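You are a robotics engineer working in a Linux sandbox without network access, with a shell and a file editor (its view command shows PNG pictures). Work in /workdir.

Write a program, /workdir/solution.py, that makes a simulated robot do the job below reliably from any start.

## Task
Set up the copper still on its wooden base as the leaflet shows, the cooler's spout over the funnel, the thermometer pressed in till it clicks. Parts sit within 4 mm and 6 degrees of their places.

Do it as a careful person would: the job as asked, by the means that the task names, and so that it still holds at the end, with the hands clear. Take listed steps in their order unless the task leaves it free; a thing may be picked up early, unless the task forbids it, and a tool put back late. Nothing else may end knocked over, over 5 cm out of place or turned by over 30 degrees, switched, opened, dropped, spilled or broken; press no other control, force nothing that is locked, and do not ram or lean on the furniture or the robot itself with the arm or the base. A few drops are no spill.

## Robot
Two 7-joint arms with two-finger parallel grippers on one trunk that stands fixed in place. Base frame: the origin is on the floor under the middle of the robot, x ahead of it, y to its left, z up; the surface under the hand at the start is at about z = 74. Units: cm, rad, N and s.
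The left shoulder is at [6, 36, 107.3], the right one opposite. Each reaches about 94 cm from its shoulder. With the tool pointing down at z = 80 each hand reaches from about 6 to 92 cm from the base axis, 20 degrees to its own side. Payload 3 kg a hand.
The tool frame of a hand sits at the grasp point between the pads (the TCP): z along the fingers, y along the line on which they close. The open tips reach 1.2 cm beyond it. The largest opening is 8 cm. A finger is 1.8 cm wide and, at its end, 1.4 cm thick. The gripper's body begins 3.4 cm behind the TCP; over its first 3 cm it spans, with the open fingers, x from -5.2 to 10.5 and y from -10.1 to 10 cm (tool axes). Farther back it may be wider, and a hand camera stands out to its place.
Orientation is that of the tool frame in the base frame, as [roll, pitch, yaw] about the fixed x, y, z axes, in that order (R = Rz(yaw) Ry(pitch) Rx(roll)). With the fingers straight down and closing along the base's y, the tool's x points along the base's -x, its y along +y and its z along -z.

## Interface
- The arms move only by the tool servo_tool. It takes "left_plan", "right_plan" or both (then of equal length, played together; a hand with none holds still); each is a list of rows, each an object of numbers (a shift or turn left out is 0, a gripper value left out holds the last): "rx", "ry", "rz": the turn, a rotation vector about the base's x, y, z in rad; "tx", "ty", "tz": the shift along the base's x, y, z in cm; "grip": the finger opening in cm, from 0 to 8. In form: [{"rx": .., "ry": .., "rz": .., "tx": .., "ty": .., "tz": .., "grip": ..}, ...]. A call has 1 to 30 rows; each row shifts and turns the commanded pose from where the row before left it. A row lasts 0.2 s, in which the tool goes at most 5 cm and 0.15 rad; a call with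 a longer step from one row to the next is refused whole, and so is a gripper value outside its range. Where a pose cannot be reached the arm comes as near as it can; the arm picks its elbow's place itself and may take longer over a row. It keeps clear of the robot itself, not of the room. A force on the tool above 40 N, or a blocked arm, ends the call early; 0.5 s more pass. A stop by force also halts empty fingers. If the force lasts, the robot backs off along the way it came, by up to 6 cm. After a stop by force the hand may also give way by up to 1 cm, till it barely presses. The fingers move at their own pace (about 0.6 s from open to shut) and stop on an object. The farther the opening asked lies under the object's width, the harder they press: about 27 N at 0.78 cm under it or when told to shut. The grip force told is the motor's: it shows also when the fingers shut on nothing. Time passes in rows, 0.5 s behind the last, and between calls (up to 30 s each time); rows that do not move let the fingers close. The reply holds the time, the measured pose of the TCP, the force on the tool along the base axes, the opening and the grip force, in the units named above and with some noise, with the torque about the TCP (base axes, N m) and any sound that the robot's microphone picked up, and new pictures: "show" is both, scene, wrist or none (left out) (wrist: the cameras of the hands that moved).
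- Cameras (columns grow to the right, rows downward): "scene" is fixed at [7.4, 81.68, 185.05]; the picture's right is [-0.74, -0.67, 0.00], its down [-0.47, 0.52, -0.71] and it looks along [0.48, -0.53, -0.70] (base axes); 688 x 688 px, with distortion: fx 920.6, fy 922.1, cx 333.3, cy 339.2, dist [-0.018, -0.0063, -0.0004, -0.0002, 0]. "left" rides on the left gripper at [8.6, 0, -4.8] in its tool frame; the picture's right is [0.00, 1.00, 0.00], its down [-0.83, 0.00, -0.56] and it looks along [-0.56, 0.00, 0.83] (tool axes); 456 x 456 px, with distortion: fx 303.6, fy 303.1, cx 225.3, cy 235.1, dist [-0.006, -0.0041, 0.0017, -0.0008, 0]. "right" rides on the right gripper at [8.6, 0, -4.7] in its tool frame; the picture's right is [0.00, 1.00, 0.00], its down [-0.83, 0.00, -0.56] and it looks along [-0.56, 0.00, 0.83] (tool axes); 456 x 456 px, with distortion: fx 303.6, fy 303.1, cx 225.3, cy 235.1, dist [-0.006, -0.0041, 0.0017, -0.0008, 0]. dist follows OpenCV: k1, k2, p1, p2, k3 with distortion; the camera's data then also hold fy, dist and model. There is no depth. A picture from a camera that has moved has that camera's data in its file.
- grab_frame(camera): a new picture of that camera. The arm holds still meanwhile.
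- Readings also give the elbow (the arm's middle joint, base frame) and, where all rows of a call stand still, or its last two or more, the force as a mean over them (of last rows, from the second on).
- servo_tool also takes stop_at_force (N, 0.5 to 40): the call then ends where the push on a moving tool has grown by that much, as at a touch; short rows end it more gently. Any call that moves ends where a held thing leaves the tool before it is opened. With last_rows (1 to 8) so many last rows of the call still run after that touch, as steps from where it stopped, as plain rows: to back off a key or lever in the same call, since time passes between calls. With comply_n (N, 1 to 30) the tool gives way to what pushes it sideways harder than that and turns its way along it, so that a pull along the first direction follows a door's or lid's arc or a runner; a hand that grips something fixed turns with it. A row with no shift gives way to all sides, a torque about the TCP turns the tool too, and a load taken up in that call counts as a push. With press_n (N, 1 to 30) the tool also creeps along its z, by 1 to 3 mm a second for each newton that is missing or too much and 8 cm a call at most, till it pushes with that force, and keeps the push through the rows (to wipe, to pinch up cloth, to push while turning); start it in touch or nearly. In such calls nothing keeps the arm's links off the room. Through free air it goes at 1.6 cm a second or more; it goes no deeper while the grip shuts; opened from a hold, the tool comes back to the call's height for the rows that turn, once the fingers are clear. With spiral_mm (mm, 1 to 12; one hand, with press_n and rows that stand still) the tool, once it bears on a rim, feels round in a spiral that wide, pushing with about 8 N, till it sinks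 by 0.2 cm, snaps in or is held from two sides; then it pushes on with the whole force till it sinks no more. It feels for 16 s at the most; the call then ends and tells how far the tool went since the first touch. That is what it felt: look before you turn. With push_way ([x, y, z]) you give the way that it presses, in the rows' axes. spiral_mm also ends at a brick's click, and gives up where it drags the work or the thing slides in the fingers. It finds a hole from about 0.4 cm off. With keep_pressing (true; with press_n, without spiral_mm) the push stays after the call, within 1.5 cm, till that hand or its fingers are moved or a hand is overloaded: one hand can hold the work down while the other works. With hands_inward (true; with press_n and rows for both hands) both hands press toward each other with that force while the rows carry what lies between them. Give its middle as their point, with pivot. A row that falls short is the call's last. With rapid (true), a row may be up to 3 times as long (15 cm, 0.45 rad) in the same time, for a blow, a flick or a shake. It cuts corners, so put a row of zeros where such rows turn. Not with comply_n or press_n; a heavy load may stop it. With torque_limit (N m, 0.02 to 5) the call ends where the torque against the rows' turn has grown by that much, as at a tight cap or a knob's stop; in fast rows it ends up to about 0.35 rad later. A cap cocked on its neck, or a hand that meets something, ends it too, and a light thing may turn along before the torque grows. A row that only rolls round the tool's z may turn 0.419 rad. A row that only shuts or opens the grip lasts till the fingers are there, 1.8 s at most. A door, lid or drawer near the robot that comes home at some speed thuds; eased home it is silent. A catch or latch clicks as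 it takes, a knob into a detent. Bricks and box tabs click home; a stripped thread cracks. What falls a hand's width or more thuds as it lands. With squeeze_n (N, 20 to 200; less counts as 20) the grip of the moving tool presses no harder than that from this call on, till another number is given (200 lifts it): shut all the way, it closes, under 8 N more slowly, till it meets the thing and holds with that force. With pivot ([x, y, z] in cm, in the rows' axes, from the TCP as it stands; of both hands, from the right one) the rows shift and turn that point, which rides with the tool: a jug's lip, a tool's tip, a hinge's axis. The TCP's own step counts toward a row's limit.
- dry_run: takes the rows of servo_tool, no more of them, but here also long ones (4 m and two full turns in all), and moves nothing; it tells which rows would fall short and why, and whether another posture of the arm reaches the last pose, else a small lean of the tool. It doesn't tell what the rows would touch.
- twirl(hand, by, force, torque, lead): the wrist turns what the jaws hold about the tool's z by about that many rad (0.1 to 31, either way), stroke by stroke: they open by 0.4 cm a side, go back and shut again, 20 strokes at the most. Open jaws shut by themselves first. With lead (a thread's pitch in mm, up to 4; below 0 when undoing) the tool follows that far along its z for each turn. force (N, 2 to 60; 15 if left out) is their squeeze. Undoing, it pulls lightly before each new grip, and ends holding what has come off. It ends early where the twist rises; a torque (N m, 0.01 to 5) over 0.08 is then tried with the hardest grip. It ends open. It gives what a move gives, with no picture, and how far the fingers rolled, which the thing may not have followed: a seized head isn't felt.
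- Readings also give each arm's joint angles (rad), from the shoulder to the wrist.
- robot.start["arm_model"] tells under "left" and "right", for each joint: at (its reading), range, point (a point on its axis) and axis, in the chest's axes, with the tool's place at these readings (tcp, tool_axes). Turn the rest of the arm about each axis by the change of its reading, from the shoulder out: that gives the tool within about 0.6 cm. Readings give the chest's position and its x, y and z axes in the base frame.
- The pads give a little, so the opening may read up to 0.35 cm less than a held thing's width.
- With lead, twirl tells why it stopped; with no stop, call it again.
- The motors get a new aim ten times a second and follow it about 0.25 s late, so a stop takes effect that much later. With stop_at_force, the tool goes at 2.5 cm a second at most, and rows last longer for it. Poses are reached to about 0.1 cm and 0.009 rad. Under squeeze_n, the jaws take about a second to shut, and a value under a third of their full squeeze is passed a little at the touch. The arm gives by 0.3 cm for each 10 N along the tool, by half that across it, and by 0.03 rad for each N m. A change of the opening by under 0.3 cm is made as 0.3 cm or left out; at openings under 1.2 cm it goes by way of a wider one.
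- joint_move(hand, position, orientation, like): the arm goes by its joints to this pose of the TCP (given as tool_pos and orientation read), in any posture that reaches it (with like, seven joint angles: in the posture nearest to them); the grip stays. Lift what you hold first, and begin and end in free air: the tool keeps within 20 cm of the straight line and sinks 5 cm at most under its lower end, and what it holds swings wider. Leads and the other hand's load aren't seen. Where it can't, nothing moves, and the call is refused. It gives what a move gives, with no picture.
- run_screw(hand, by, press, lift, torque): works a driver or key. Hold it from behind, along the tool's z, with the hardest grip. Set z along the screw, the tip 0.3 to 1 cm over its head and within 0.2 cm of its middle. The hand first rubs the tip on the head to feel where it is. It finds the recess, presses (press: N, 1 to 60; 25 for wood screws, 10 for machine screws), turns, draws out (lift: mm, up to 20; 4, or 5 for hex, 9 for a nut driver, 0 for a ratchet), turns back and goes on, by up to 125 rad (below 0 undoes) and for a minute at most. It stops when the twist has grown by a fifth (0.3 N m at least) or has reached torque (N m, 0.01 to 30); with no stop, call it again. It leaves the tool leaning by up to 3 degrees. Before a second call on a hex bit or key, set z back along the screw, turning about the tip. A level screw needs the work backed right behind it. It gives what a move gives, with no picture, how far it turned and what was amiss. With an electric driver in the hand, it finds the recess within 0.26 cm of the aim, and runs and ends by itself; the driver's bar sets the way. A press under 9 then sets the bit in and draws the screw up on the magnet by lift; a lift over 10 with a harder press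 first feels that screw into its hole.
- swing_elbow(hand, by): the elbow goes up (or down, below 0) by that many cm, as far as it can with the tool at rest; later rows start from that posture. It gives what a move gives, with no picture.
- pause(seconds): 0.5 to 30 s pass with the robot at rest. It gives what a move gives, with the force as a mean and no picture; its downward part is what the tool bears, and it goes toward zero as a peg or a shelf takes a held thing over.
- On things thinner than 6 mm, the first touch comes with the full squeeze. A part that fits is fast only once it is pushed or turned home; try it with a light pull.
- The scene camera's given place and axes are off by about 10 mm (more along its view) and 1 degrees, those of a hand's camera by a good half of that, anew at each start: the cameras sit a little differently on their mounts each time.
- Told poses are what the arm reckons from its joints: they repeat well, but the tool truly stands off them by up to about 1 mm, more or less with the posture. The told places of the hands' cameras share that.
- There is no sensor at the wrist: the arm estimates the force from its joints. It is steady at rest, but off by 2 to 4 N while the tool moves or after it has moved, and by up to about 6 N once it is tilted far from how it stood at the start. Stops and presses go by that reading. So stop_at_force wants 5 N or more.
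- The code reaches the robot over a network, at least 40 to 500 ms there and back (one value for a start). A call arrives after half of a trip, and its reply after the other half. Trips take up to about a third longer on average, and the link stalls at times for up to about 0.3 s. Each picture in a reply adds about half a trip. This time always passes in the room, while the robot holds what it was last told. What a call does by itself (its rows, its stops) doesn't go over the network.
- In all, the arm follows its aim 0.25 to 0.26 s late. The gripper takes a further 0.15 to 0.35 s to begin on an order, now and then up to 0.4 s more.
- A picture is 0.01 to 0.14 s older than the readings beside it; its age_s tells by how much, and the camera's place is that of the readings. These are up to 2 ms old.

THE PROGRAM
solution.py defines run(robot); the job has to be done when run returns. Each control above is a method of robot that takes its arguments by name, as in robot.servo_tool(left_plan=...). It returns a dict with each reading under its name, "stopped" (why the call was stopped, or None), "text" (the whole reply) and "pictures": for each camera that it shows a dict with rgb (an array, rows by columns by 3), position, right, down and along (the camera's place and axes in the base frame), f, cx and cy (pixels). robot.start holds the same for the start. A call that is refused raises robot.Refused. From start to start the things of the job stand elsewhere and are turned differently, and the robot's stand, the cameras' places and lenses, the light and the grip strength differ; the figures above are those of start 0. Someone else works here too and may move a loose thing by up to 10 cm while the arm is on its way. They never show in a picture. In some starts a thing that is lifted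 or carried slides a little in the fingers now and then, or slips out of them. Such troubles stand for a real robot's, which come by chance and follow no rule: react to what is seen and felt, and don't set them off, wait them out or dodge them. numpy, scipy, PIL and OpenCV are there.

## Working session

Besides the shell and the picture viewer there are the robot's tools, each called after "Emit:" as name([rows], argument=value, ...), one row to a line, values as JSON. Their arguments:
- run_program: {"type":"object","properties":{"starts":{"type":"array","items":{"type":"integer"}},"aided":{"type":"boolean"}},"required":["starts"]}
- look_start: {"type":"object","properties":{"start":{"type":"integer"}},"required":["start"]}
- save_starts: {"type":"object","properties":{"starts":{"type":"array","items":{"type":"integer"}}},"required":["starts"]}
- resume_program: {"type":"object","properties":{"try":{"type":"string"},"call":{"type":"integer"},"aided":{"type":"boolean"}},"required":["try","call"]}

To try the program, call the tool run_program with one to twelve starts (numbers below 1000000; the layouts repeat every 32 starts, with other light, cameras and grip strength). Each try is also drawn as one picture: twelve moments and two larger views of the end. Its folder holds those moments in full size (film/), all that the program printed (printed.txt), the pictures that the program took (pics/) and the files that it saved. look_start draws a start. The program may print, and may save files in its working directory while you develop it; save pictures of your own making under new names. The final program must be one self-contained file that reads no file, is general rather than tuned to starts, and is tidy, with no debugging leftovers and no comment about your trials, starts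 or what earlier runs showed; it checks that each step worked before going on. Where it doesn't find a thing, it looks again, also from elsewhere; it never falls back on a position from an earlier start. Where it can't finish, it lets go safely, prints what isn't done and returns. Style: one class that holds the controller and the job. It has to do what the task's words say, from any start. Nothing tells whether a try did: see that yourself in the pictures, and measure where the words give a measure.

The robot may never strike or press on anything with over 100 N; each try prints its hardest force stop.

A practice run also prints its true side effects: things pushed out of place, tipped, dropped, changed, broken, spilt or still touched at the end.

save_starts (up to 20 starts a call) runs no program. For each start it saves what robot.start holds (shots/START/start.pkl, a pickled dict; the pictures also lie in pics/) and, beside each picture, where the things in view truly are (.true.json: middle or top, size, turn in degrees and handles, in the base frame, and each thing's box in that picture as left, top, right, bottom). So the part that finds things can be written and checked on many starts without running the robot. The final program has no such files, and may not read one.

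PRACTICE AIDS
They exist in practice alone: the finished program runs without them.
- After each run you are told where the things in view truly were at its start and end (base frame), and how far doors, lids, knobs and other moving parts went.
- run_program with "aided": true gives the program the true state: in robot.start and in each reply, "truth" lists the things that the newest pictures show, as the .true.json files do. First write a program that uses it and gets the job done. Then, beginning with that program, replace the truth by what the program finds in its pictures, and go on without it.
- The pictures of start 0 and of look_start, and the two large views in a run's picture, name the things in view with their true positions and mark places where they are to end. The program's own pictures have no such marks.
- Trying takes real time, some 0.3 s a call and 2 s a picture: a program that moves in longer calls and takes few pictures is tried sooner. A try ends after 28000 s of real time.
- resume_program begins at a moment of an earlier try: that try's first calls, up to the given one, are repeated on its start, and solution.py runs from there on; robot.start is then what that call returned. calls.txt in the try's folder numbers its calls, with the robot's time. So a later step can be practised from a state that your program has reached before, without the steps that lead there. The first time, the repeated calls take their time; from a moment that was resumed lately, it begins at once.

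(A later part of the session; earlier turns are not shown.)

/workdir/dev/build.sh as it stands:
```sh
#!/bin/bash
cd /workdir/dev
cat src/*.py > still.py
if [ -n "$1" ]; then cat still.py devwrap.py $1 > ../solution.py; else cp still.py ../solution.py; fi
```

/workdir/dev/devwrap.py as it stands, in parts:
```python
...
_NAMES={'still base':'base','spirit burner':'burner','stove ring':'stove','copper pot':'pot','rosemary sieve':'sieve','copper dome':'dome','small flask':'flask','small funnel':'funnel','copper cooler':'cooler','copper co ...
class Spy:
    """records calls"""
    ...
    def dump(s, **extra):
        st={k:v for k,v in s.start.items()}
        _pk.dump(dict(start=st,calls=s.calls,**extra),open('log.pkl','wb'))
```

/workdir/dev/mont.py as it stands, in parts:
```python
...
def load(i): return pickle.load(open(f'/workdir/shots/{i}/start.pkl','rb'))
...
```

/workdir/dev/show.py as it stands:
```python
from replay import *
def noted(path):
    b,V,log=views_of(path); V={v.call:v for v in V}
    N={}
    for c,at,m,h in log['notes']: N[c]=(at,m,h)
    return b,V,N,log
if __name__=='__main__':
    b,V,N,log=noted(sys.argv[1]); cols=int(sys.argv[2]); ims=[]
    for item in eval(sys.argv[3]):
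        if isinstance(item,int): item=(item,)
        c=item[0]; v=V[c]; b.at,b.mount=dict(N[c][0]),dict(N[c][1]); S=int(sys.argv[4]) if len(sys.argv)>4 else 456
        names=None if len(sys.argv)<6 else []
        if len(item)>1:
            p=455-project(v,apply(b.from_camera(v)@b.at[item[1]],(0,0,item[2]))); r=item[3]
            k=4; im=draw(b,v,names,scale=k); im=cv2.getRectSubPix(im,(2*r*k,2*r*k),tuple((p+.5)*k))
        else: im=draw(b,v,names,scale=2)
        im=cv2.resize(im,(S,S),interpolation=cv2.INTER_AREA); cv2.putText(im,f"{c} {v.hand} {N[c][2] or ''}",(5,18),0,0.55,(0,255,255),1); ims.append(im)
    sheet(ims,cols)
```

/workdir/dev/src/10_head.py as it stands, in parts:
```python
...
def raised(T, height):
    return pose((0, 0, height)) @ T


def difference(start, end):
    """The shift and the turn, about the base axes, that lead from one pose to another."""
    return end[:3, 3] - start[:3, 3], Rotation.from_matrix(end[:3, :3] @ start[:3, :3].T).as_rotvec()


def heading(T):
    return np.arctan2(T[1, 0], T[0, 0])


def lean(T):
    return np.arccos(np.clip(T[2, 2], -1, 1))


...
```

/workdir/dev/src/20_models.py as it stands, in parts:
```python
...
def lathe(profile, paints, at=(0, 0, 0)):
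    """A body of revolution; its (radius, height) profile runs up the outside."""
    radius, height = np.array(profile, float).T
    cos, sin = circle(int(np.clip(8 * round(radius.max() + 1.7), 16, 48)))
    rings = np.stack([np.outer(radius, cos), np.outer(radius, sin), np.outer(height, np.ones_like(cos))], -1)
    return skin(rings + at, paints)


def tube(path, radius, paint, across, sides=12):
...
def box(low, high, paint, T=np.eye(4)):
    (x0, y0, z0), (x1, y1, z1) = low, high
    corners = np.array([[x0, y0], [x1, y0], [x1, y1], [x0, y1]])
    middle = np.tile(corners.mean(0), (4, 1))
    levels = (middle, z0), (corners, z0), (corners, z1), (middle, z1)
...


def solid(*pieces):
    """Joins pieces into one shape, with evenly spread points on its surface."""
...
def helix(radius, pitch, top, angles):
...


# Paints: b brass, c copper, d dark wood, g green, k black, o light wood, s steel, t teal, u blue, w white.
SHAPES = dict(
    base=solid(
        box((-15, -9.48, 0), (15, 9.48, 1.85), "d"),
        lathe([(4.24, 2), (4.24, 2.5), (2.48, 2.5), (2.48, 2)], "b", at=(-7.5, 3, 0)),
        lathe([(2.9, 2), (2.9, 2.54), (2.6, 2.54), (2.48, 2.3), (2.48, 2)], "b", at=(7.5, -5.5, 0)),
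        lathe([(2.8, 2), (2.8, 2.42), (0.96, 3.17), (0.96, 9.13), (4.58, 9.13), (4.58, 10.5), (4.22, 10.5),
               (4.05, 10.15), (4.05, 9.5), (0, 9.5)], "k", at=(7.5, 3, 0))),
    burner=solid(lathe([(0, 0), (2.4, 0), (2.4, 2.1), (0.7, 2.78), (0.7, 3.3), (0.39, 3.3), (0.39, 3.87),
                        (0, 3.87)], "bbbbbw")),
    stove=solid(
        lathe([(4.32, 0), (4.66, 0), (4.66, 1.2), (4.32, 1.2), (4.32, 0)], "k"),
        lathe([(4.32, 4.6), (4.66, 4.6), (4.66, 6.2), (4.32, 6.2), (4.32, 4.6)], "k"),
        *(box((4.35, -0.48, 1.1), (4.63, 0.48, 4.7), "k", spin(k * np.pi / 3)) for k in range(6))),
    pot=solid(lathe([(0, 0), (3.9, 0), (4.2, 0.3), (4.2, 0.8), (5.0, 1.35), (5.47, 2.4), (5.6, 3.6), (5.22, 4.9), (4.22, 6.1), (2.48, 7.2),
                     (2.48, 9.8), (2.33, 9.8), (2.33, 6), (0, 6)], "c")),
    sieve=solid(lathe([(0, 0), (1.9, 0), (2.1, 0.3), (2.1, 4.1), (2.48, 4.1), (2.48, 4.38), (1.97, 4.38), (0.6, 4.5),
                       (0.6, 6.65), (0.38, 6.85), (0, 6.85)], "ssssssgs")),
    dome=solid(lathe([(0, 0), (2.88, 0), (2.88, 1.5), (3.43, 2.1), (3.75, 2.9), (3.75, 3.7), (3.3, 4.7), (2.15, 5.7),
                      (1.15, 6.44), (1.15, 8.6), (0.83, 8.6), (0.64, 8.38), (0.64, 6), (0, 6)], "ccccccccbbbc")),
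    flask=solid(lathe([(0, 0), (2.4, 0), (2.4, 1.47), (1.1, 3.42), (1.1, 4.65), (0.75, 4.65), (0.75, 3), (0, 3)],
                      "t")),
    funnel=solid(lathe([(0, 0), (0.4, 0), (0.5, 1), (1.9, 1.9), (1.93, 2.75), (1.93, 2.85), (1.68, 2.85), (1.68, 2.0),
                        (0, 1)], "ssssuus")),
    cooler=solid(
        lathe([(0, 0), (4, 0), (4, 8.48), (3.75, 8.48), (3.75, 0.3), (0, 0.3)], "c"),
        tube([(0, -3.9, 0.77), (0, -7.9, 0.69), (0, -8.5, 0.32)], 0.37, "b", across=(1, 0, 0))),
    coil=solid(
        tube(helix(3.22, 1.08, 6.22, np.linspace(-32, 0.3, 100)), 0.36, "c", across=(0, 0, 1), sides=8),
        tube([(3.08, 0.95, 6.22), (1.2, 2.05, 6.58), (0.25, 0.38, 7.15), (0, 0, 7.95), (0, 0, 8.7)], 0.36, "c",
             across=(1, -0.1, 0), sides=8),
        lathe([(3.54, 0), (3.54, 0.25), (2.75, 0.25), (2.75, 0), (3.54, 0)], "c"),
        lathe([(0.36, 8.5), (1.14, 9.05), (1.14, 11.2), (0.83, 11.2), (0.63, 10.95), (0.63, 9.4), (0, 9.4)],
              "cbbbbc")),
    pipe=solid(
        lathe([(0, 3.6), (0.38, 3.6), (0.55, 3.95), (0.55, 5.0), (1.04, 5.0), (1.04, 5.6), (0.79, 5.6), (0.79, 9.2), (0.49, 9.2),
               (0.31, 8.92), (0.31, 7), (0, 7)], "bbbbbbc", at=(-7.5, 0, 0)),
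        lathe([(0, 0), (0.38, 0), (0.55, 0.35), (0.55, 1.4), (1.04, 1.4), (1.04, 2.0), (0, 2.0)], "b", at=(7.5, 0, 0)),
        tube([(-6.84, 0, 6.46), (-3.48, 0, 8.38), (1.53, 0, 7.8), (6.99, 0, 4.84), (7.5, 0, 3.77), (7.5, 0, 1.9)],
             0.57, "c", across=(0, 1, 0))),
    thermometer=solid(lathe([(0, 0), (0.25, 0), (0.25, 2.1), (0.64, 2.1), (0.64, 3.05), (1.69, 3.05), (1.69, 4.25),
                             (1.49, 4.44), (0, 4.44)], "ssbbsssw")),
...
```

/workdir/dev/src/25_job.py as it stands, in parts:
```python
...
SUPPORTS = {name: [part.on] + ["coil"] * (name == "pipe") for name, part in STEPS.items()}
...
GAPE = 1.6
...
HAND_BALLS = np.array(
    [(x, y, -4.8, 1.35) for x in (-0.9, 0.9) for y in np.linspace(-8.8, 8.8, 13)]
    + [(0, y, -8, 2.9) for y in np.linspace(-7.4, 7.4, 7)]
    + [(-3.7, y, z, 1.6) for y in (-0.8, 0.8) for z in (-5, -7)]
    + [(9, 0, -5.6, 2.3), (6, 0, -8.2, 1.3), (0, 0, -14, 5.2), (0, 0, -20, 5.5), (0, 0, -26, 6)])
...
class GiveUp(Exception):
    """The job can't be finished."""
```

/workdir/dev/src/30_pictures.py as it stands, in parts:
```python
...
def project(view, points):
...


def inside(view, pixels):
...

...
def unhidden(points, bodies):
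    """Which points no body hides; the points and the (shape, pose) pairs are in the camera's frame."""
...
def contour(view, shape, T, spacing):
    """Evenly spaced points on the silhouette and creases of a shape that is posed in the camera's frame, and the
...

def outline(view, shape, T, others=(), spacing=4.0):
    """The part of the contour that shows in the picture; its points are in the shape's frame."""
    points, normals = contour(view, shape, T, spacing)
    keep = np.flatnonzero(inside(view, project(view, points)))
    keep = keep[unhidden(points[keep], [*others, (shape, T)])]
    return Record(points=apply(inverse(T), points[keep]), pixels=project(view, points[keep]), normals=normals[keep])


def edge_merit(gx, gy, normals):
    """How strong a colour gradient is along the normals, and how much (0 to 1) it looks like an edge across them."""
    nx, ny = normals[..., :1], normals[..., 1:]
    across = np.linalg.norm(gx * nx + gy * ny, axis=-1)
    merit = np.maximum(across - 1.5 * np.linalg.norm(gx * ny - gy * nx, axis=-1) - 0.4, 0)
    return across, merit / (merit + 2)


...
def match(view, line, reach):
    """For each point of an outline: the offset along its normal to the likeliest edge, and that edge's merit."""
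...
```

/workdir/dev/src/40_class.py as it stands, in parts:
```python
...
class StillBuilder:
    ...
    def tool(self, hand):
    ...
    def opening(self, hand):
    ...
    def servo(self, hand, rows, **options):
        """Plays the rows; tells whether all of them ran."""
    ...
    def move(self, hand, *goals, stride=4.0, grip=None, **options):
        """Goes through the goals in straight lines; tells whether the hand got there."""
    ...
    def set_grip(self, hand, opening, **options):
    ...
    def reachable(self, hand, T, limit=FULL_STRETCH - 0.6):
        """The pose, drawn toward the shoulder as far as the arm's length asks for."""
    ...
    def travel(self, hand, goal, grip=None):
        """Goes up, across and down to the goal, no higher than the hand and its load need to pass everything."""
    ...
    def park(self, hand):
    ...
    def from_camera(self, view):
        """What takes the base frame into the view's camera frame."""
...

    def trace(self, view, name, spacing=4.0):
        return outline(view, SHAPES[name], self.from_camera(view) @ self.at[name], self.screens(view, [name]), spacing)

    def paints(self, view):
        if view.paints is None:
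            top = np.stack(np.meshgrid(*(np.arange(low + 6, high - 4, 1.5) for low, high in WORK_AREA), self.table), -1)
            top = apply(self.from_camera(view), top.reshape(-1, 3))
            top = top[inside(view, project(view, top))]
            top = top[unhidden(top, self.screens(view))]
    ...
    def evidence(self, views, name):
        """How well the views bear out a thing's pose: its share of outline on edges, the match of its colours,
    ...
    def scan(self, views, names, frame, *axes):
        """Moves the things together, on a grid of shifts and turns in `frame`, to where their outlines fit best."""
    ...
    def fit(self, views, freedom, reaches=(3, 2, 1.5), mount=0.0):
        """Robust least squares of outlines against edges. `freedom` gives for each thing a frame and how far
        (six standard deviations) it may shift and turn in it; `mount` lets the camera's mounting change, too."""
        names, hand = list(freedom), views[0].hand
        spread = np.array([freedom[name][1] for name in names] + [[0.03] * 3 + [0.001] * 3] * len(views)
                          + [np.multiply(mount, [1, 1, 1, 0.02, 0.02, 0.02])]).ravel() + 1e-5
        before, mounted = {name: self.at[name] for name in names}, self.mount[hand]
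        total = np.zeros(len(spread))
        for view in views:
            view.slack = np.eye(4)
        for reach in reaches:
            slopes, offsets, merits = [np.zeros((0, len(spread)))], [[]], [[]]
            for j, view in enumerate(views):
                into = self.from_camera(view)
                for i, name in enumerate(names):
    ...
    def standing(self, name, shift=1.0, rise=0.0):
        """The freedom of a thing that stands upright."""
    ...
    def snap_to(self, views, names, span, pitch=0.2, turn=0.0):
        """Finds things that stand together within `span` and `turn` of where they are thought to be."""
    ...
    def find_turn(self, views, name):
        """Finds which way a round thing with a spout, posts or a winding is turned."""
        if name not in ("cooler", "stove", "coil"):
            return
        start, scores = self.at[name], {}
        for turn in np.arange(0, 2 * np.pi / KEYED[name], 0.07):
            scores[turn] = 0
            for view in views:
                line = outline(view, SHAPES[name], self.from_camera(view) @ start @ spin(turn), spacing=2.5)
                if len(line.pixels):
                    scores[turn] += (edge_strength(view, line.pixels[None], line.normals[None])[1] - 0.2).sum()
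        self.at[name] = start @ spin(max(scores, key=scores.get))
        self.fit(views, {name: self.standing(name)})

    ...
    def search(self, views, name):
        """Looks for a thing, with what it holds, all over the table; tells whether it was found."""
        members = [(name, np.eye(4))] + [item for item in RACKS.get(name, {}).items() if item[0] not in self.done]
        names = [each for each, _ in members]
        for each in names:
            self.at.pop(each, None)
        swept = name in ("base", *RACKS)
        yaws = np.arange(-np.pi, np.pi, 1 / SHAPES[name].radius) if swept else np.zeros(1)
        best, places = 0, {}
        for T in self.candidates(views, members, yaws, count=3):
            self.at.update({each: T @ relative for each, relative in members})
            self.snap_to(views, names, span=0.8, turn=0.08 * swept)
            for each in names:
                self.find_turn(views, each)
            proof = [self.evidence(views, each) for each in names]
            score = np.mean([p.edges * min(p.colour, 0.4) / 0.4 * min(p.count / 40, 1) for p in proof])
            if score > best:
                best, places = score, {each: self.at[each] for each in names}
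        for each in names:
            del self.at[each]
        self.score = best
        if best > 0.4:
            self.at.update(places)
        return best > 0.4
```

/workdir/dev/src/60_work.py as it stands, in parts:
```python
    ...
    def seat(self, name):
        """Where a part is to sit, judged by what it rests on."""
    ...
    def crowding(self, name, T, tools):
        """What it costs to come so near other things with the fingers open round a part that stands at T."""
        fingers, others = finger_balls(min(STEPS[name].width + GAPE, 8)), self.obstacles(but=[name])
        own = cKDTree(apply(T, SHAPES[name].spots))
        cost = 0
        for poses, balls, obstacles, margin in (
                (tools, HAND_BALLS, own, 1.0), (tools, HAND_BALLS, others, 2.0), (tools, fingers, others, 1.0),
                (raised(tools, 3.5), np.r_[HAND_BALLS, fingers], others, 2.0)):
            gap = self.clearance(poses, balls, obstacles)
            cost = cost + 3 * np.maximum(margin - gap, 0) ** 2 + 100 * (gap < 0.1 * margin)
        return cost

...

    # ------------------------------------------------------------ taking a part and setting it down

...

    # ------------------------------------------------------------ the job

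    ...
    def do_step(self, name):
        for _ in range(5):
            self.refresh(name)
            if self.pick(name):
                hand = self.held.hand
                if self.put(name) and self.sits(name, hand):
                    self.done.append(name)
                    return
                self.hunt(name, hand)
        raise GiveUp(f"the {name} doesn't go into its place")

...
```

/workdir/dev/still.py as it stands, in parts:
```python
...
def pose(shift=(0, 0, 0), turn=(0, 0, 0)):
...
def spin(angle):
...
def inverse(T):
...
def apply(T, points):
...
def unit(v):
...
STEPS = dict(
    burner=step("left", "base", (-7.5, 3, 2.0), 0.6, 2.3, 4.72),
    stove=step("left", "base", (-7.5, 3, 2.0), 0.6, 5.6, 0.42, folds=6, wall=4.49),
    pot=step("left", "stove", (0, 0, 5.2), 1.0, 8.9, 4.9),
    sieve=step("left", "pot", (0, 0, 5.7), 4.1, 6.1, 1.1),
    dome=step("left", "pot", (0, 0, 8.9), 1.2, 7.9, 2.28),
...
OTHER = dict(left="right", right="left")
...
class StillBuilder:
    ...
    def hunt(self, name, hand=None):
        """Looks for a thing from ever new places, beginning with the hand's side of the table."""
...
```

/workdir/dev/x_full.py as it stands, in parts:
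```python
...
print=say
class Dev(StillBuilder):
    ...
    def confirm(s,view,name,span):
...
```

```bash
cd /workdir/dev && cat > emit.py <<'EOF'
from gba import *
import textwrap
Q=pickle.load(open('gba.pkl','rb'))['Q']
EOF
python3 - <<'EOF'
s=open('/workdir/dev/src/20_models.py').read()
i=s.index('SHAPES = dict(')
s=s[:i]+'''SHAPES = dict(
    base=solid(
        box((-14.96, -9.48, 0), (14.96, 9.48, 1.85), "d"),
        lathe([(4.2, 2), (4.2, 2.51), (2.45, 2.51), (2.45, 2)], "b", at=(-7.5, 3, 0)),
        lathe([(2.9, 2), (2.9, 2.48), (2.5, 2.48), (2.5, 2)], "b", at=(7.5, -5.5, 0)),
        lathe([(2.79, 2), (2.79, 2.43), (0.96, 3.18), (0.96, 9.13), (4.58, 9.13), (4.58, 10.5), (4.22, 10.5),
               (4.03, 10.16), (4.03, 9.5), (0, 9.5)], "k", at=(7.5, 3, 0))),
    burner=solid(lathe([(0, 0), (2.39, 0), (2.39, 2.15), (0.69, 2.77), (0.69, 3.28), (0.38, 3.28), (0.38, 3.87),
                        (0, 3.87)], "bbbbbw")),
    stove=solid(
        lathe([(4.3, 0), (4.63, 0), (4.63, 1.19), (4.3, 1.19), (4.3, 0)], "k"),
        lathe([(4.3, 4.6), (4.63, 4.6), (4.63, 6.16), (4.3, 6.16), (4.3, 4.6)], "k"),
        *(box((4.34, -0.48, 1.1), (4.61, 0.48, 4.7), "k", spin(k * np.pi / 3)) for k in range(6))),
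    pot=solid(lathe([(0, 0), (3.9, 0), (4.2, 0.3), (4.2, 0.8), (5.1, 1.35), (5.38, 2), (5.55, 2.7), (5.55, 3.4),
                     (5.47, 4.1), (5.14, 4.9), (4.69, 5.5), (4.12, 6.1), (3.3, 6.7), (2.45, 7.12), (2.45, 9.8),
                     (2.25, 9.8), (2.25, 6), (0, 6)], "c")),
    sieve=solid(lathe([(0, 0), (1.87, 0), (2.13, 0.33), (2.13, 4.02), (2.47, 4.02), (2.47, 4.32), (1.96, 4.32),
                       (0.59, 4.46), (0.59, 6.6), (0.39, 6.81), (0, 6.81)], "ssssssgs")),
    dome=solid(lathe([(0, 0), (2.87, 0), (2.87, 1.46), (3.43, 2.1), (3.78, 2.9), (3.73, 3.7), (3.26, 4.7), (2.13, 5.7),
                      (1.14, 6.47), (1.14, 8.6), (0.82, 8.6), (0.61, 8.4), (0.61, 6), (0, 6)], "ccccccccbbbc")),
    flask=solid(lathe([(0, 0), (2.39, 0), (2.39, 1.5), (1.1, 3.42), (1.1, 4.68), (0.74, 4.68), (0.74, 3), (0, 3)],
                      "t")),
    funnel=solid(lathe([(0, 0), (0.45, 0), (0.68, 0.3), (0.68, 0.87), (1.92, 1.9), (1.92, 2.75), (1.95, 2.84),
                        (1.69, 2.84), (1.69, 2.02), (0, 1)], "sssssuus")),
    cooler=solid(
        lathe([(0, 0), (3.97, 0), (3.97, 8.49), (3.73, 8.49), (3.73, 0.3), (0, 0.3)], "c"),
        tube([(0, -3.9, 0.81), (0, -7.91, 0.74), (0, -8.51, 0.34)], 0.37, "b", across=(1, 0, 0))),
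    coil=solid(
        tube(helix(3.21, 1.09, 6.25, np.linspace(-32, 0.3, 100)), 0.35, "c", across=(0, 0, 1), sides=8),
        tube([(3.08, 0.95, 6.25), (1.2, 2.02, 6.49), (0.24, 0.34, 7.11), (0, 0, 7.95), (0, 0, 8.7)], 0.35, "c",
             across=(1, -0.1, 0), sides=8),
        lathe([(3.52, 0), (3.52, 0.25), (2.74, 0.25), (2.74, 0), (3.52, 0)], "c"),
        lathe([(0.35, 8.49), (1.13, 9.08), (1.13, 11.19), (0.82, 11.19), (0.61, 10.97), (0.61, 9.4), (0, 9.4)],
              "cbbbbc")),
    pipe=solid(
        lathe([(0, 3.6), (0.38, 3.6), (0.55, 3.95), (0.55, 5), (1.04, 5), (1.04, 5.58), (0.77, 5.58), (0.77, 9.18),
               (0.44, 9.18), (0.27, 8.93), (0.27, 7), (0, 7)], "bbbbbbc", at=(-7.5, 0, 0)),
        lathe([(0, 0), (0.38, 0), (0.55, 0.35), (0.55, 1.4), (1.04, 1.4), (1.04, 1.98), (0, 1.98)], "b", at=(7.5, 0, 0)),
        tube([(-6.84, 0, 6.45), (-3.46, 0, 8.34), (1.57, 0, 7.78), (6.95, 0, 4.87), (7.5, 0, 3.78), (7.5, 0, 1.9)],
             0.56, "c", across=(0, 1, 0))),
    thermometer=solid(lathe([(0, 0), (0.22, 0.3), (0.22, 2.1), (0.7, 2.1), (0.7, 3.07), (1.69, 3.07), (1.69, 4.27),
                             (1.48, 4.43), (0, 4.43)], "ssbbsssw")),
    holder=solid(box((-9.78, -3.18, 0), (-5.51, 3.18, 6.54), "o"), box((-5.51, -3.18, 0), (9.78, 3.18, 2.94), "o")),
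    block=solid(box((-4.98, -2.49, 0), (4.98, 2.49, 2.96), "o")),
)


'''
open('/workdir/dev/src/20_models.py','w').write(s)
EOF
./build.sh x_full.py
cat > t_single.py <<'EOF'
# single-view accuracy of standing things vs BA poses
from gba import *
G=pickle.load(open('gba.pkl','rb')); out=defaultdict(list)
for run in sys.argv[1:]:
    b,V,N,log=noted(run); txt=open(run+'/dev.txt').read()
    for c,name in re.findall(r'confirm (\d+) (\w+)',txt):
        c=int(c); v=V[c]; b.at=dict(N[c][0]); b.mount={h:G['mounts'][run,h] for h in OTHER}
        keys=[k for k in G['poses'] if k[:2]==(run,name) and len(k)==3 and k[2]<=c]
        if not keys: continue
        T=pose(-G['W'][run,v.hand])@G['poses'][max(keys,key=lambda k:k[2])]
        if np.linalg.norm(T[:3,3]-b.at[name][:3,3])>1: continue
        b.at[name]=pose([*T[:2,3]+np.random.randn(2)*.1,b.at[name][2,3]])@pose(-b.at[name][:3,3])@b.at[name]
        b.confirm(v,name,.45); d=b.at[name][:3,3]-T[:3,3]
        fw=unit(-v.tool[:2,0]); loc=apply(inverse(v.tool),apply(T,(0,0,STEPS[name].grip)))
        kind='close' if loc[2]<2.5 and np.linalg.norm(loc)<6 else 'seat' if c>[int(x) for x in re.findall(r'confirm (\d+) '+name,txt)][0]+6 else 'near'
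        out[name,kind].append([d[:2]@fw,d[:2]@[-fw[1],fw[0]],b.evidence([v],name).edges])
for k,x in out.items():
    x=np.array(x); print('%-12s %-6s n%d'%(*k,len(x)),'fwd',x[:,0],'side sd %.2f'%np.sqrt((x[:,1]**2).mean()),'e min %.2f mean %.2f'%(x[:,2].min(),x[:,2].mean()))
EOF
python3 t_single.py ../runs/011_start*
```

```text
burner       near   n6 fwd [0.   0.04 0.01 0.03 0.04 0.01] side sd 0.02 e min 0.83 mean 0.91
burner       close  n6 fwd [0.09 0.12 0.09 0.11 0.14 0.12] side sd 0.02 e min 0.66 mean 0.71
burner       seat   n6 fwd [-0.   -0.    0.01  0.02  0.02 -0.04] side sd 0.01 e min 0.76 mean 0.81
stove        near   n6 fwd [-0.01 -0.02  0.03 -0.02 -0.01  0.01] side sd 0.02 e min 0.63 mean 0.67
stove        close  n7 fwd [ 0.01  0.02  0.01  0.04 -0.01  0.02  0.03] side sd 0.02 e min 0.61 mean 0.68
stove        seat   n7 fwd [-0.02 -0.01 -0.03 -0.03 -0.01 -0.    0.01] side sd 0.02 e min 0.66 mean 0.72
pot          near   n6 fwd [ 0.03  0.06 -0.    0.06  0.01 -0.02] side sd 0.03 e min 0.66 mean 0.69
pot          close  n6 fwd [-0.06  0.01  0.01  0.23 -0.07 -0.12] side sd 0.02 e min 0.37 mean 0.61
pot          seat   n5 fwd [-0.08  0.   -0.07  0.05  0.04] side sd 0.01 e min 0.55 mean 0.60
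sieve        near   n5 fwd [ 0.   -0.03  0.02  0.02 -0.01] side sd 0.02 e min 0.79 mean 0.81
sieve        close  n5 fwd [-0.02  0.    0.   -0.   -0.01] side sd 0.01 e min 0.84 mean 0.90
sieve        seat   n5 fwd [0.01 0.   0.07 0.04 0.07] side sd 0.02 e min 0.84 mean 0.85
dome         near   n5 fwd [-0.   -0.03  0.02 -0.04 -0.05] side sd 0.01 e min 0.82 mean 0.88
dome         close  n5 fwd [-0.01 -0.02 -0.03 -0.01 -0.01] side sd 0.01 e min 0.78 mean 0.82
dome         seat   n5 fwd [-0.07 -0.02 -0.05  0.01 -0.01] side sd 0.02 e min 0.79 mean 0.83
flask        near   n5 fwd [-0.    0.08  0.07  0.12  0.12] side sd 0.03 e min 0.84 mean 0.92
flask        close  n5 fwd [0.14 0.13 0.15 0.15 0.19] side sd 0.01 e min 0.64 mean 0.78
flask        seat   n5 fwd [-0.02  0.03  0.01  0.07  0.06] side sd 0.01 e min 0.96 mean 0.98
funnel       near   n5 fwd [ 0.04  0.09 -0.01  0.06  0.04] side sd 0.03 e min 0.93 mean 0.95
funnel       close  n5 fwd [ 0.07  0.1  -0.06  0.11  0.1 ] side sd 0.02 e min 0.51 mean 0.62
funnel       seat   n4 fwd [0.04 0.13 0.06 0.03] side sd 0.03 e min 0.91 mean 0.95
cooler       near   n4 fwd [ 0.01  0.06 -0.05 -0.03] side sd 0.01 e min 0.68 mean 0.77
cooler       close  n4 fwd [ 0.01  0.22 -0.06  0.11] side sd 0.04 e min 0.34 mean 0.66
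cooler       seat   n4 fwd [0.   0.07 0.02 0.  ] side sd 0.01 e min 0.69 mean 0.80
coil         near   n4 fwd [0.01 0.09 0.02 0.02] side sd 0.01 e min 0.65 mean 0.69
coil         close  n4 fwd [-0.09  0.    0.03  0.1 ] side sd 0.03 e min 0.70 mean 0.74
coil         seat   n4 fwd [-0.05  0.37  0.   -0.05] side sd 0.05 e min 0.50 mean 0.54
pipe         near   n4 fwd [ 0.03  0.03 -0.01 -0.02] side sd 0.02 e min 0.82 mean 0.87
pipe         close  n3 fwd [-0.21 -0.02 -0.01] side sd 0.02 e min 0.80 mean 0.83
pipe         seat   n5 fwd [ 0.02  0.01 -0.01  0.05  0.02] side sd 0.05 e min 0.83 mean 0.84
thermometer  near   n1 fwd [0.13] side sd 0.02 e min 0.73 mean 0.73
thermometer  close  n1 fwd [0.07] side sd 0.02 e min 0.65 mean 0.65
thermometer  seat   n1 fwd [0.05] side sd 0.01 e min 0.74 mean 0.74
```

```bash
cd /workdir/dev && python3 - <<'EOF'
s=open('src/10_head.py').read()
s=s.replace('''def difference(start, end):''','''def backed(tool, distance):
    """A tool pose drawn back as nearly upward as the slot between its fingers allows."""
    return pose(distance * unit([0, 0, 1] - tool[..., 2, 1:2] * tool[..., :3, 1])) @ tool


def difference(start, end):''')
s=s.replace('''    return pose(distance * unit([0, 0, 1] - tool[..., 2, 1:2] * tool[..., :3, 1])) @ tool
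''','''    back = tool.copy()
    back[..., :3, 3] += distance * unit([0, 0, 1] - tool[..., 2, 1:2] * tool[..., :3, 1])
    return back
''')
open('src/10_head.py','w').write(s)

s=open('src/40_class.py').read()
s=s.replace('''    def trace(self, view, name, spacing=4.0):
        return outline(view, SHAPES[name], self.from_camera(view) @ self.at[name], self.screens(view, [name]), spacing)
''','''    def trace(self, view, name, spacing=4.0):
        """What shows of a thing's outline. Of the part in the hand it is the one seen when it was taken."""
        T, screens = self.from_camera(view) @ self.at[name], self.screens(view, [name])
        if self.held and self.held.name == name:
            return showing(view, apply(T, self.held.outline.points), self.held.outline.normals, T, screens)
        shape = SOCKET if name == "coil" and name in self.done else SHAPES[name]
        return showing(view, *contour(view, shape, T, spacing), T, [*screens, (shape, T)])
''')
s=s.replace('''        spread = np.array([freedom[name][1] for name in names] + [[0.03] * 3 + [0.001] * 3] * len(views)
                          + [np.multiply(mount, [1, 1, 1, 0.02, 0.02, 0.02])]).ravel() + 1e-5
''','''        cameras = np.outer([0.03 * (len(views) > 1)] * len(views) + [mount], [1, 1, 1, 0.02, 0.02, 0.02])
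        spread = np.r_[[freedom[name][1] for name in names], cameras].ravel() + 1e-5
''')
s=s.replace('''                line = outline(view, SHAPES[name], self.from_camera(view) @ start @ spin(turn), spacing=2.5)
''','''                T = self.from_camera(view) @ start @ spin(turn)
                line = showing(view, *contour(view, SHAPES[name], T, 2.5), T, [(SHAPES[name], T)])
''')
s=s.replace('''        for each in names:
            del self.at[each]
''','''        for each in names:
            self.at.pop(each, None)
''')
open('src/40_class.py','w').write(s)

s=open('src/30_pictures.py').read()
i=s.index('def outline('); j=s.index('def edge_merit')
s=s[:i]+'''def showing(view, points, normals, T, screens):
    """The part of a contour that is in the picture and not hidden, with its points in the frame T."""
    keep = np.flatnonzero(inside(view, project(view, points)))
    keep = keep[unhidden(points[keep], screens)]
    return Record(points=apply(inverse(T), points[keep]), pixels=project(view, points[keep]), normals=normals[keep])


'''+s[j:]
open('src/30_pictures.py','w').write(s)

s=open('src/20_models.py').read()
s=s.replace('''        lathe([(0.35, 8.49), (1.13, 9.08), (1.13, 11.19), (0.82, 11.19), (0.61, 10.97), (0.61, 9.4), (0, 9.4)],
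              "cbbbbc")),''','''        COIL_TOP),''')
s=s.replace('''SHAPES = dict(''','''COIL_TOP = lathe([(0.35, 8.49), (1.13, 9.08), (1.13, 11.19), (0.82, 11.19), (0.61, 10.97), (0.61, 9.4), (0, 9.4)],
                 "cbbbbc")
SOCKET = solid(COIL_TOP)
SHAPES = dict(''')
open('src/20_models.py','w').write(s)

s=open('src/60_work.py').read()
s=s.replace("(raised(tools, 3.5), np.r_[HAND_BALLS, fingers], others, 2.0)","(backed(tools, 3.5), np.r_[HAND_BALLS, fingers], others, 2.0)")
i=s.index('    # ------------------------------------------------------------ taking a part'); j=s.index('    # ------------------------------------------------------------ the job')
s=s[:i]+'''    # ------------------------------------------------------------ keeping track of the part in the hand

    def learn(self, view, name, T):
        """The edges along a part's fitted outline as the view shows them, as points of the frame T."""
        line = self.trace(view, name, spacing=3)
        offset, merit = match(view, line, 2)
        points = apply(self.from_camera(view) @ self.at[name], line.points)
        points[:, :2] += offset[:, None] * line.normals * points[:, 2:] / view.focal
        points = apply(inverse(self.from_camera(view) @ T), points)
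        return Record(points=points[merit > 0.25], normals=line.normals[merit > 0.25])

    def agreement(self, view):
        """The share of the held part's edges that are just where they are expected."""
        line = self.trace(view, self.held.name)
        if len(line.points) < 15:
            return 0.0
        offset, merit = match(view, line, 1.5)
        return np.mean(np.exp(-(offset / 0.6) ** 2) * (merit > 0.12))

    def holding(self):
        return abs(self.opening(self.held.hand) - STEPS[self.held.name].width) < 0.25

    def track(self, view, shoved=False):
        """Follows the held part if it has slid between the pads, or has been shoved by them as they closed;
        tells whether it is still there."""
        held, name = self.held, self.held.name
        start = view.tool @ held.grip
        self.at[name] = start
        middle = apply(start, held.outline.points.mean(0))
        x, _, z = apply(inverse(view.tool), middle) - self.camera[held.hand][:3, 3]
        frame = pose(middle - view.tool[:3, 3]) @ view.tool @ pose(turn=(0, np.arctan2(x, z), 0))
        trials = [(self.agreement(view) + 0.05, start)]
        wide = np.arange(-1.5, 1.51, 0.05), 0, np.arange(-1.5, 1.51, 0.15), 0, np.arange(-0.32, 0.33, 0.04), 0
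        near = np.arange(-0.2, 0.21, 0.04), np.arange(-0.4, 0.41, 0.04), np.arange(-0.2, 0.21, 0.1), 0, 0, 0
        for grid, handicap in ((0, 0, 0, 0, 0, 0), 0), (near, 0.02), (wide, 0.08):
            if max(score for score, _ in trials) < 0.7 or shoved:
                self.at[name] = start
                self.scan([view], [name], frame, *grid)
                self.fit([view], {name: (frame, (0.2, 0.1, 0.2, 0.02, 0.04, 0.04))}, reaches=(4, 3, 2, 1.5, 1))
                trials.append((self.agreement(view) - handicap, self.at[name]))
        score, self.at[name] = max(trials, key=lambda trial: trial[0])
        held.grip = inverse(view.tool) @ self.at[name]
        return self.holding() and score > 0.3

    # ------------------------------------------------------------ taking a part and setting it down

    def confirm(self, view, name, span):
        """Fits a standing thing anew; tells whether the view bears it out."""
        self.snap_to([view], [name], span, pitch=0.15 if span > 0.5 else 0.05,
                     turn=0.06 * (name in ("pipe", "cooler", "base")))
        return self.evidence([view], name).edges > 0.4

    def pick(self, name):
        """Takes the part up; tells whether it is in the hand."""
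        part, plan = STEPS[name], self.plan(name)
        hand, thought = plan.hand, self.at[name]
        self.park(OTHER[hand])
        self.travel(hand, self.reachable(hand, backed(thought @ plan.grip @ pose((0, 0, -5)), 4)), grip=8)
        if not self.confirm(self.look(hand), name, span=2.4):
            self.at[name] = thought
            return False
        home = self.at[name]
        if np.linalg.norm(home[:3, 3] - thought[:3, 3]) > 0.8:
            return False
        there = (self.move(hand, backed(home @ plan.grip, 3.5), grip=min(part.width + GAPE, 8))
                 and self.move(hand, home @ plan.grip, stride=1.0, stop_at_force=10))
        view = self.look(hand)
        if not (there and self.confirm(view, name, span=0.3)):
            self.at[name] = home
            self.withdraw(hand)
            return False
        self.held = Record(name=name, hand=hand, turn=plan.turn, home=home, grip=inverse(view.tool) @ home,
                           outline=self.learn(view, name, home))
        self.set_grip(hand, 0)
        if self.track(self.look(hand), shoved=True) and self.move(hand, raised(self.tool(hand), 3), stride=1.0):
            return True
        self.release()
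        return False

    def carry_to(self, T, height, offset=(0, 0)):
        """The tool pose that holds the part this high over the pose T."""
        return pose((*offset, height)) @ T @ inverse(self.held.grip)

    def aim(self, name):
        """Looks at the held part and at what it is to rest on; returns the pose that it is to take there."""
        view = self.look(self.held.hand)
        if not self.track(view):
            raise Slipped
        self.fit([view], {each: self.standing(each, 0.15) for each in SUPPORTS[name]})
        return self.seat(name) @ spin(self.held.turn)

    def lower(self, goal, depth):
        """Goes straight down, giving way to the side that the part is guided to, while it sinks; returns how high
        over the goal it ends."""
        name, hand = self.held.name, self.held.hand
        for _ in range(5):
            before = self.at[name][:3, 3]
            self.move(hand, raised(self.tool(hand), goal[2, 3] - 0.5 - before[2]), stride=0.2, stop_at_force=9)
            if not self.track(self.look(hand)):
                raise Slipped
            moved, height = self.at[name][:3, 3] - before, self.at[name][2, 3] - goal[2, 3]
            if height < depth or moved[2] > -0.08:
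                break
            self.move(hand, pose((*np.clip(moved[:2], -0.2, 0.2), 0)) @ self.tool(hand))
        return height

    def put(self, name):
        """Lowers the held part into its seat and lets go; tells whether it felt seated."""
        part, hand = STEPS[name], self.held.hand
        self.travel(hand, self.carry_to(self.seat(name) @ spin(self.held.turn), part.depth + 2))
        for offset in ((0, 0), (0, 0), (0.25, 0), (-0.25, 0), (0, 0.25), (0, -0.25)):
            for gap in (1.0, 0.5):
                goal = self.aim(name)
                self.move(hand, self.carry_to(goal, part.depth + gap, offset))
            if name == "thermometer":
                seated = self.lower(goal, 1.7) < 1.7 and self.press_home(hand)
            else:
                seated = self.lower(goal, 0.25) < 0.25
            if seated:
                self.release()
                return True
            self.move(hand, raised(self.tool(hand), goal[2, 3] + part.depth + 1.2 - self.at[name][2, 3]), stride=1.0)
        self.put_back()
        return False

    def put_back(self):
        """Sets the held part down where it was taken from."""
        hand, home = self.held.hand, self.held.home
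        self.travel(hand, self.carry_to(home, 3))
        self.track(self.look(hand))
        self.move(hand, self.carry_to(home, 2.8))
        self.lower(home, 0.25)
        self.release()

    def press_home(self, hand):
        """Pushes straight down, a little more each time, till the catch is heard; then eases off."""
        before, start, clicked, pushed = self.now[hand + "_force"][2], self.tool(hand), False, 0.0
        while not clicked and pushed < 4.5 and self.now[hand + "_force"][2] - before < 28:
            ran = self.servo(hand, [{"tz": -0.12}] * 2 + [{}])
            clicked, pushed = any(sound in self.now["text"] for sound in ("snap", "click")), pushed + 0.24
            if not ran:
                break
        self.servo(hand, [{"tz": (pushed - start[2, 3] + self.tool(hand)[2, 3]) / 2}] * 2 + [{}])
        return clicked

    def release(self):
        hand, name = self.held.hand, self.held.name
        self.set_grip(hand, min(STEPS[name].width + GAPE, 8))
        self.held = None
        self.at[name] = pose(self.at[name][:3, 3], (0, 0, heading(self.at[name])))
        self.withdraw(hand)

    def withdraw(self, hand):
        clear = backed(self.tool(hand), 3.5)
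        self.move(hand, self.reachable(hand, clear), self.reachable(hand, clear @ pose((0, 0, -5))), stride=2.0)
        self.set_grip(hand, 8)

    def sits(self, name, hand):
        """Whether the picture shows the part on its seat."""
        view = self.look(hand)
        self.at[name] = pose(self.seat(name)[:3, 3], (0, 0, heading(self.at[name])))
        self.done.append(name)
        if not self.confirm(view, name, span=0.2):
            self.done.remove(name)
        return name in self.done

'''+s[j:]
s=s.replace('''                if self.put(name) and self.sits(name, hand):
                    self.done.append(name)
                    return
                self.hunt(name, hand)
''','''                try:
                    if not self.put(name):
                        continue
                except Slipped:
                    self.release()
                if self.sits(name, hand):
                    return
                self.hunt(name, hand)
''')
open('src/60_work.py','w').write(s)
s=open('src/25_job.py').read()
s=s.replace('''    """The job can't be finished."""
''','''    """The job can't be finished."""


class Slipped(Exception):
    """The part has left the fingers."""
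''')
open('src/25_job.py','w').write(s)
EOF
cat > x_full.py <<'EOF'
def fmt(T): return '%s y%.1f l%.1f'%(T[:3,3]-[0,0,74],np.degrees(heading(T)),np.degrees(lean(T)))
import builtins
_log=open('dev.txt','w')
def say(*a): builtins.print(*a,file=_log,flush=True)
print=say
class Dev(StillBuilder):
    notes=[]; events=[]; lines={}
    def err(s,name):
        for t in s.robot.truth or []:
            if _NAMES.get(t['name'])==name and name in s.at:
                c=apply(s.at[name],(0,-2.35*(name=='cooler'),{'pipe':4.6}.get(name,SHAPES[name].faces[...,2].max()/2))); return 'TRUE d%s tilt%s'%(c-t['centre'],t['tilt'])
        return ''
    def look(s,hand):
        v=super().look(hand); v.call=len(s.robot.calls); s.note([v]); s.last=v; return v
    def note(s,views):
        for v in views: s.notes.append((v.call,dict(s.at),dict(s.mount),s.held and s.held.name)); s.lines[v.call]=s.held and (s.held.outline,s.held.grip)
    def plan(s,name):
        p=super().plan(name); print('==',name,p.hand,'cost %.1f'%p.cost,'call',len(s.robot.calls),'q',np.array(s.now[p.hand+'_joint angles'])[[0,2]])
        if getattr(s,'prev',0)==name: s.events.append('again:'+name)
        s.prev=name; return p
    def search(s,views,name,*a,**k):
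        r=super().search(views,name,*a,**k); s.note(views); print('  search',name,len(views),'%.2f'%s.score,fmt(s.at[name]) if r else 'NOT FOUND',s.err(name))
        if hasattr(s,'prev') or not r: s.events.append('search:%s:%d'%(name,r))
        return r
    def confirm(s,view,name,span):
        a=s.at[name]; r=super().confirm(view,name,span); e=s.evidence([view],name); s.note([view])
        print('  confirm',view.call,name,fmt(s.at[name]),'d',s.at[name][:3,3]-a[:3,3],'e%.2f c%.2f n%d'%(e.edges,e.colour,e.count),s.err(name),'' if r else 'NO')
        if not r: s.events.append('unconfirmed:'+name)
        return r
    def track(s,view,*a_,**k):
        n=s.held.name; a=s.at[n]=view.tool@s.held.grip; e0=s.agreement(view); r=super().track(view,*a_,**k); s.note([view]); d=s.at[n][:3,3]-a[:3,3]
        print('  track',view.call,'w%.2f'%s.opening(s.held.hand),'a%.2f>%.2f n%d'%(e0,s.agreement(view),len(s.trace(view,n).points)),*(['d',d,np.degrees(difference(a,s.at[n])[1])] if abs(d).max()>1e-6 else []),s.err(n),'' if r else 'NO')
        if np.linalg.norm(d)>.25: s.events.append('slid:'+n)
        if not r: s.events.append('lost:'+n)
        return r
    def aim(s,name):
        r=super().aim(name); s.note([s.last]); print('    seat',*['%s e%.2f %s'%(m,s.evidence([s.last],m).edges,s.err(m)[5:-6]) for m in SUPPORTS[name]]); return r
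    def lower(s,goal,depth):
        h=super().lower(goal,depth); n=s.held.name; print('  lowered',s.at[n][:3,3]-goal[:3,3])
        if h>=depth: s.events.append('jam:'+n)
        return h
def run(robot):
    spy=Spy(robot); b=Dev(spy); t=_tm.process_time()
    try: b.run()
    finally:
        print('cpu',round(_tm.process_time()-t))
        for h in OTHER: print(h,b.mount[h][:3,3],np.degrees(difference(np.eye(4),b.mount[h])[1]))
        spy.dump(mount=b.mount,at=b.at,notes=b.notes,lines=b.lines)
        builtins.print('done',len(b.done),' '.join(b.events),[ (i+1,c[2]['heard']) for i,c in enumerate(spy.calls) if 'heard' in c[2]])
EOF
./build.sh x_full.py
cat > t_track.py <<'EOF'
from show import *
import re
for run in sys.argv[1:]:
    b,V,N,log=noted(run); txt=open(run+'/dev.txt').read()
    for block in txt.split('== ')[1:]:
        name=block.split()[0]; cs=[int(c) for c in re.findall(r'feel (\d+)',block)]
        if len(cs)<2: continue
        v=V[cs[0]]; b.held=None; b.at,b.mount=dict(N[cs[0]][0]),dict(N[cs[0]][1])
        b.fit([v],{name:(b.at[name],(.2,.2,.2,.02,.02,.02))})
        line=b.learn(v,name,b.at[name]); b.held=Record(name=name,hand=v.hand,grip=inverse(v.tool)@b.at[name],outline=line); b.holding=lambda:True; out=[]
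        for c in cs[1:4]:
            v=V[c]; b.at=dict(N[c][0]); a=b.at[name]=v.tool@b.held.grip; e0=b.agreement(v); t=time.time(); b.track(v); d=difference(a,b.at[name])
            out.append('%.2f'%e0+('>%.2f %s %s'%(b.agreement(v),d[0],np.degrees(d[1]).round(1)) if abs(d[0]).max()>1e-6 else ''))
        print(run[-1],name,len(line.points),' | '.join(out))
EOF
time python3 t_track.py ../runs/011_start{0,2,4,6}
```

```text
0 burner 209 0.10>0.61 [-0.03  0.05 -0.25] [ 0.6  0.3 -0.1] | 0.59
0 stove 749 0.38>0.79 [-0.01 -0.02 -0.02] [-0.3  0.1  0.2] | 0.76
0 pot 382 0.53>0.60 [0.02 0.02 0.01] [ 0.1 -0.3  0. ] | 0.58
0 sieve 263 0.76 | 0.76
0 dome 309 0.56 | 0.54
0 flask 217 0.70 | 0.58>0.72 [-0.02  0.01 -0.01] [0.1 0.2 0. ]
0 funnel 376 0.74 | 0.73 | 0.74
0 cooler 439 0.52>0.75 [-0.01  0.01 -0.01] [ 0.1  0.  -0.1] | 0.71
0 coil 1179 0.60 | 0.59
0 pipe 242 0.28>0.50 [ 0.03  0.03 -0.05] [-0.8 -0.1 -0.2] | 0.48 | 0.18>0.51 [ 0.05 -0.09 -0.19] [-1.2  0.3 -0.9]
2 burner 242 0.49 | 0.44>0.61 [-0.03  0.01 -0.01] [-0.1  0.3 -0.1]
2 stove 772 0.74 | 0.69
2 pot 406 0.50 | 0.45
2 sieve 224 0.70 | 0.72
2 dome 310 0.57 | 0.52
2 flask 165 0.50>0.61 [-0.02 -0.01 -0.01] [-0.2  0.1 -0. ] | 0.59 | 0.55
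2 funnel 328 0.79 | 0.81 | 0.78
4 burner 256 0.68 | 0.61>0.73 [-0.02  0.02  0.  ] [0.1 0.2 0.1]
4 stove 744 0.79 | 0.74
4 pot 489 0.57 | 0.60 | 0.54
4 sieve 310 0.78 | 0.78 | 0.79
4 dome 348 0.60 | 0.57 | 0.59>0.65 [-0.01 -0.01 -0.01] [-0.1  0.2 -0.1]
4 flask 228 0.51>0.65 [-0.02  0.01  0.01] [-0.1 -0.1 -0.2] | 0.65>0.73 [-0.    0.   -0.01] [0.2 0.3 0.1]
4 funnel 221 0.75 | 0.75
4 cooler 387 0.69 | 0.67
4 coil 1118 0.51 | 0.51
4 pipe 262 0.48>0.69 [-0.13 -0.08  0.04] [-0.1  0.5 -0. ] | 0.68
4 thermometer 155 0.65 | 0.65 | 0.23>0.57 [-0.31  0.08  0.05] [0.9 2.6 0. ]
6 burner 256 0.59>0.66 [-0.02  0.   -0.  ] [-0.1  0.2  0.1] | 0.63
6 stove 654 0.78 | 0.75
6 pot 528 0.43 | 0.40
6 sieve 255 0.77 | 0.72
6 dome 341 0.58 | 0.56 | 0.52>0.62 [-0.04  0.04 -0.01] [0.3 0.3 0. ]
6 flask 173 0.45>0.70 [-0.03 -0.01 -0.  ] [-0.1  0.1 -0. ] | 0.62
6 funnel 278 0.72 | 0.75
6 cooler 273 0.68 | 0.64>0.79 [-0.02 -0.   -0.  ] [ 0.  -0.  -0.1]
6 coil 1073 0.54 | 0.55
6 pipe 108 0.56>0.61 [-0.01  0.05  0.07] [ 0.6 -0.3  0.3] | 0.50>0.58 [-0.01  0.02  0.01] [0.5 0.1 0.1]
real	0m54.573s
user	0m53.853s
sys	0m10.191s
```

```bash
cd /workdir/dev && sed -i 's/if max(score for score, _ in trials) < 0.7 or shoved:/if max(score for score, _ in trials) < 0.62 or shoved:/; s/return self.holding() and score > 0.3/return self.holding() and score > 0.22/' src/60_work.py && ./build.sh x_full.py
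```

```text
(no output)
```

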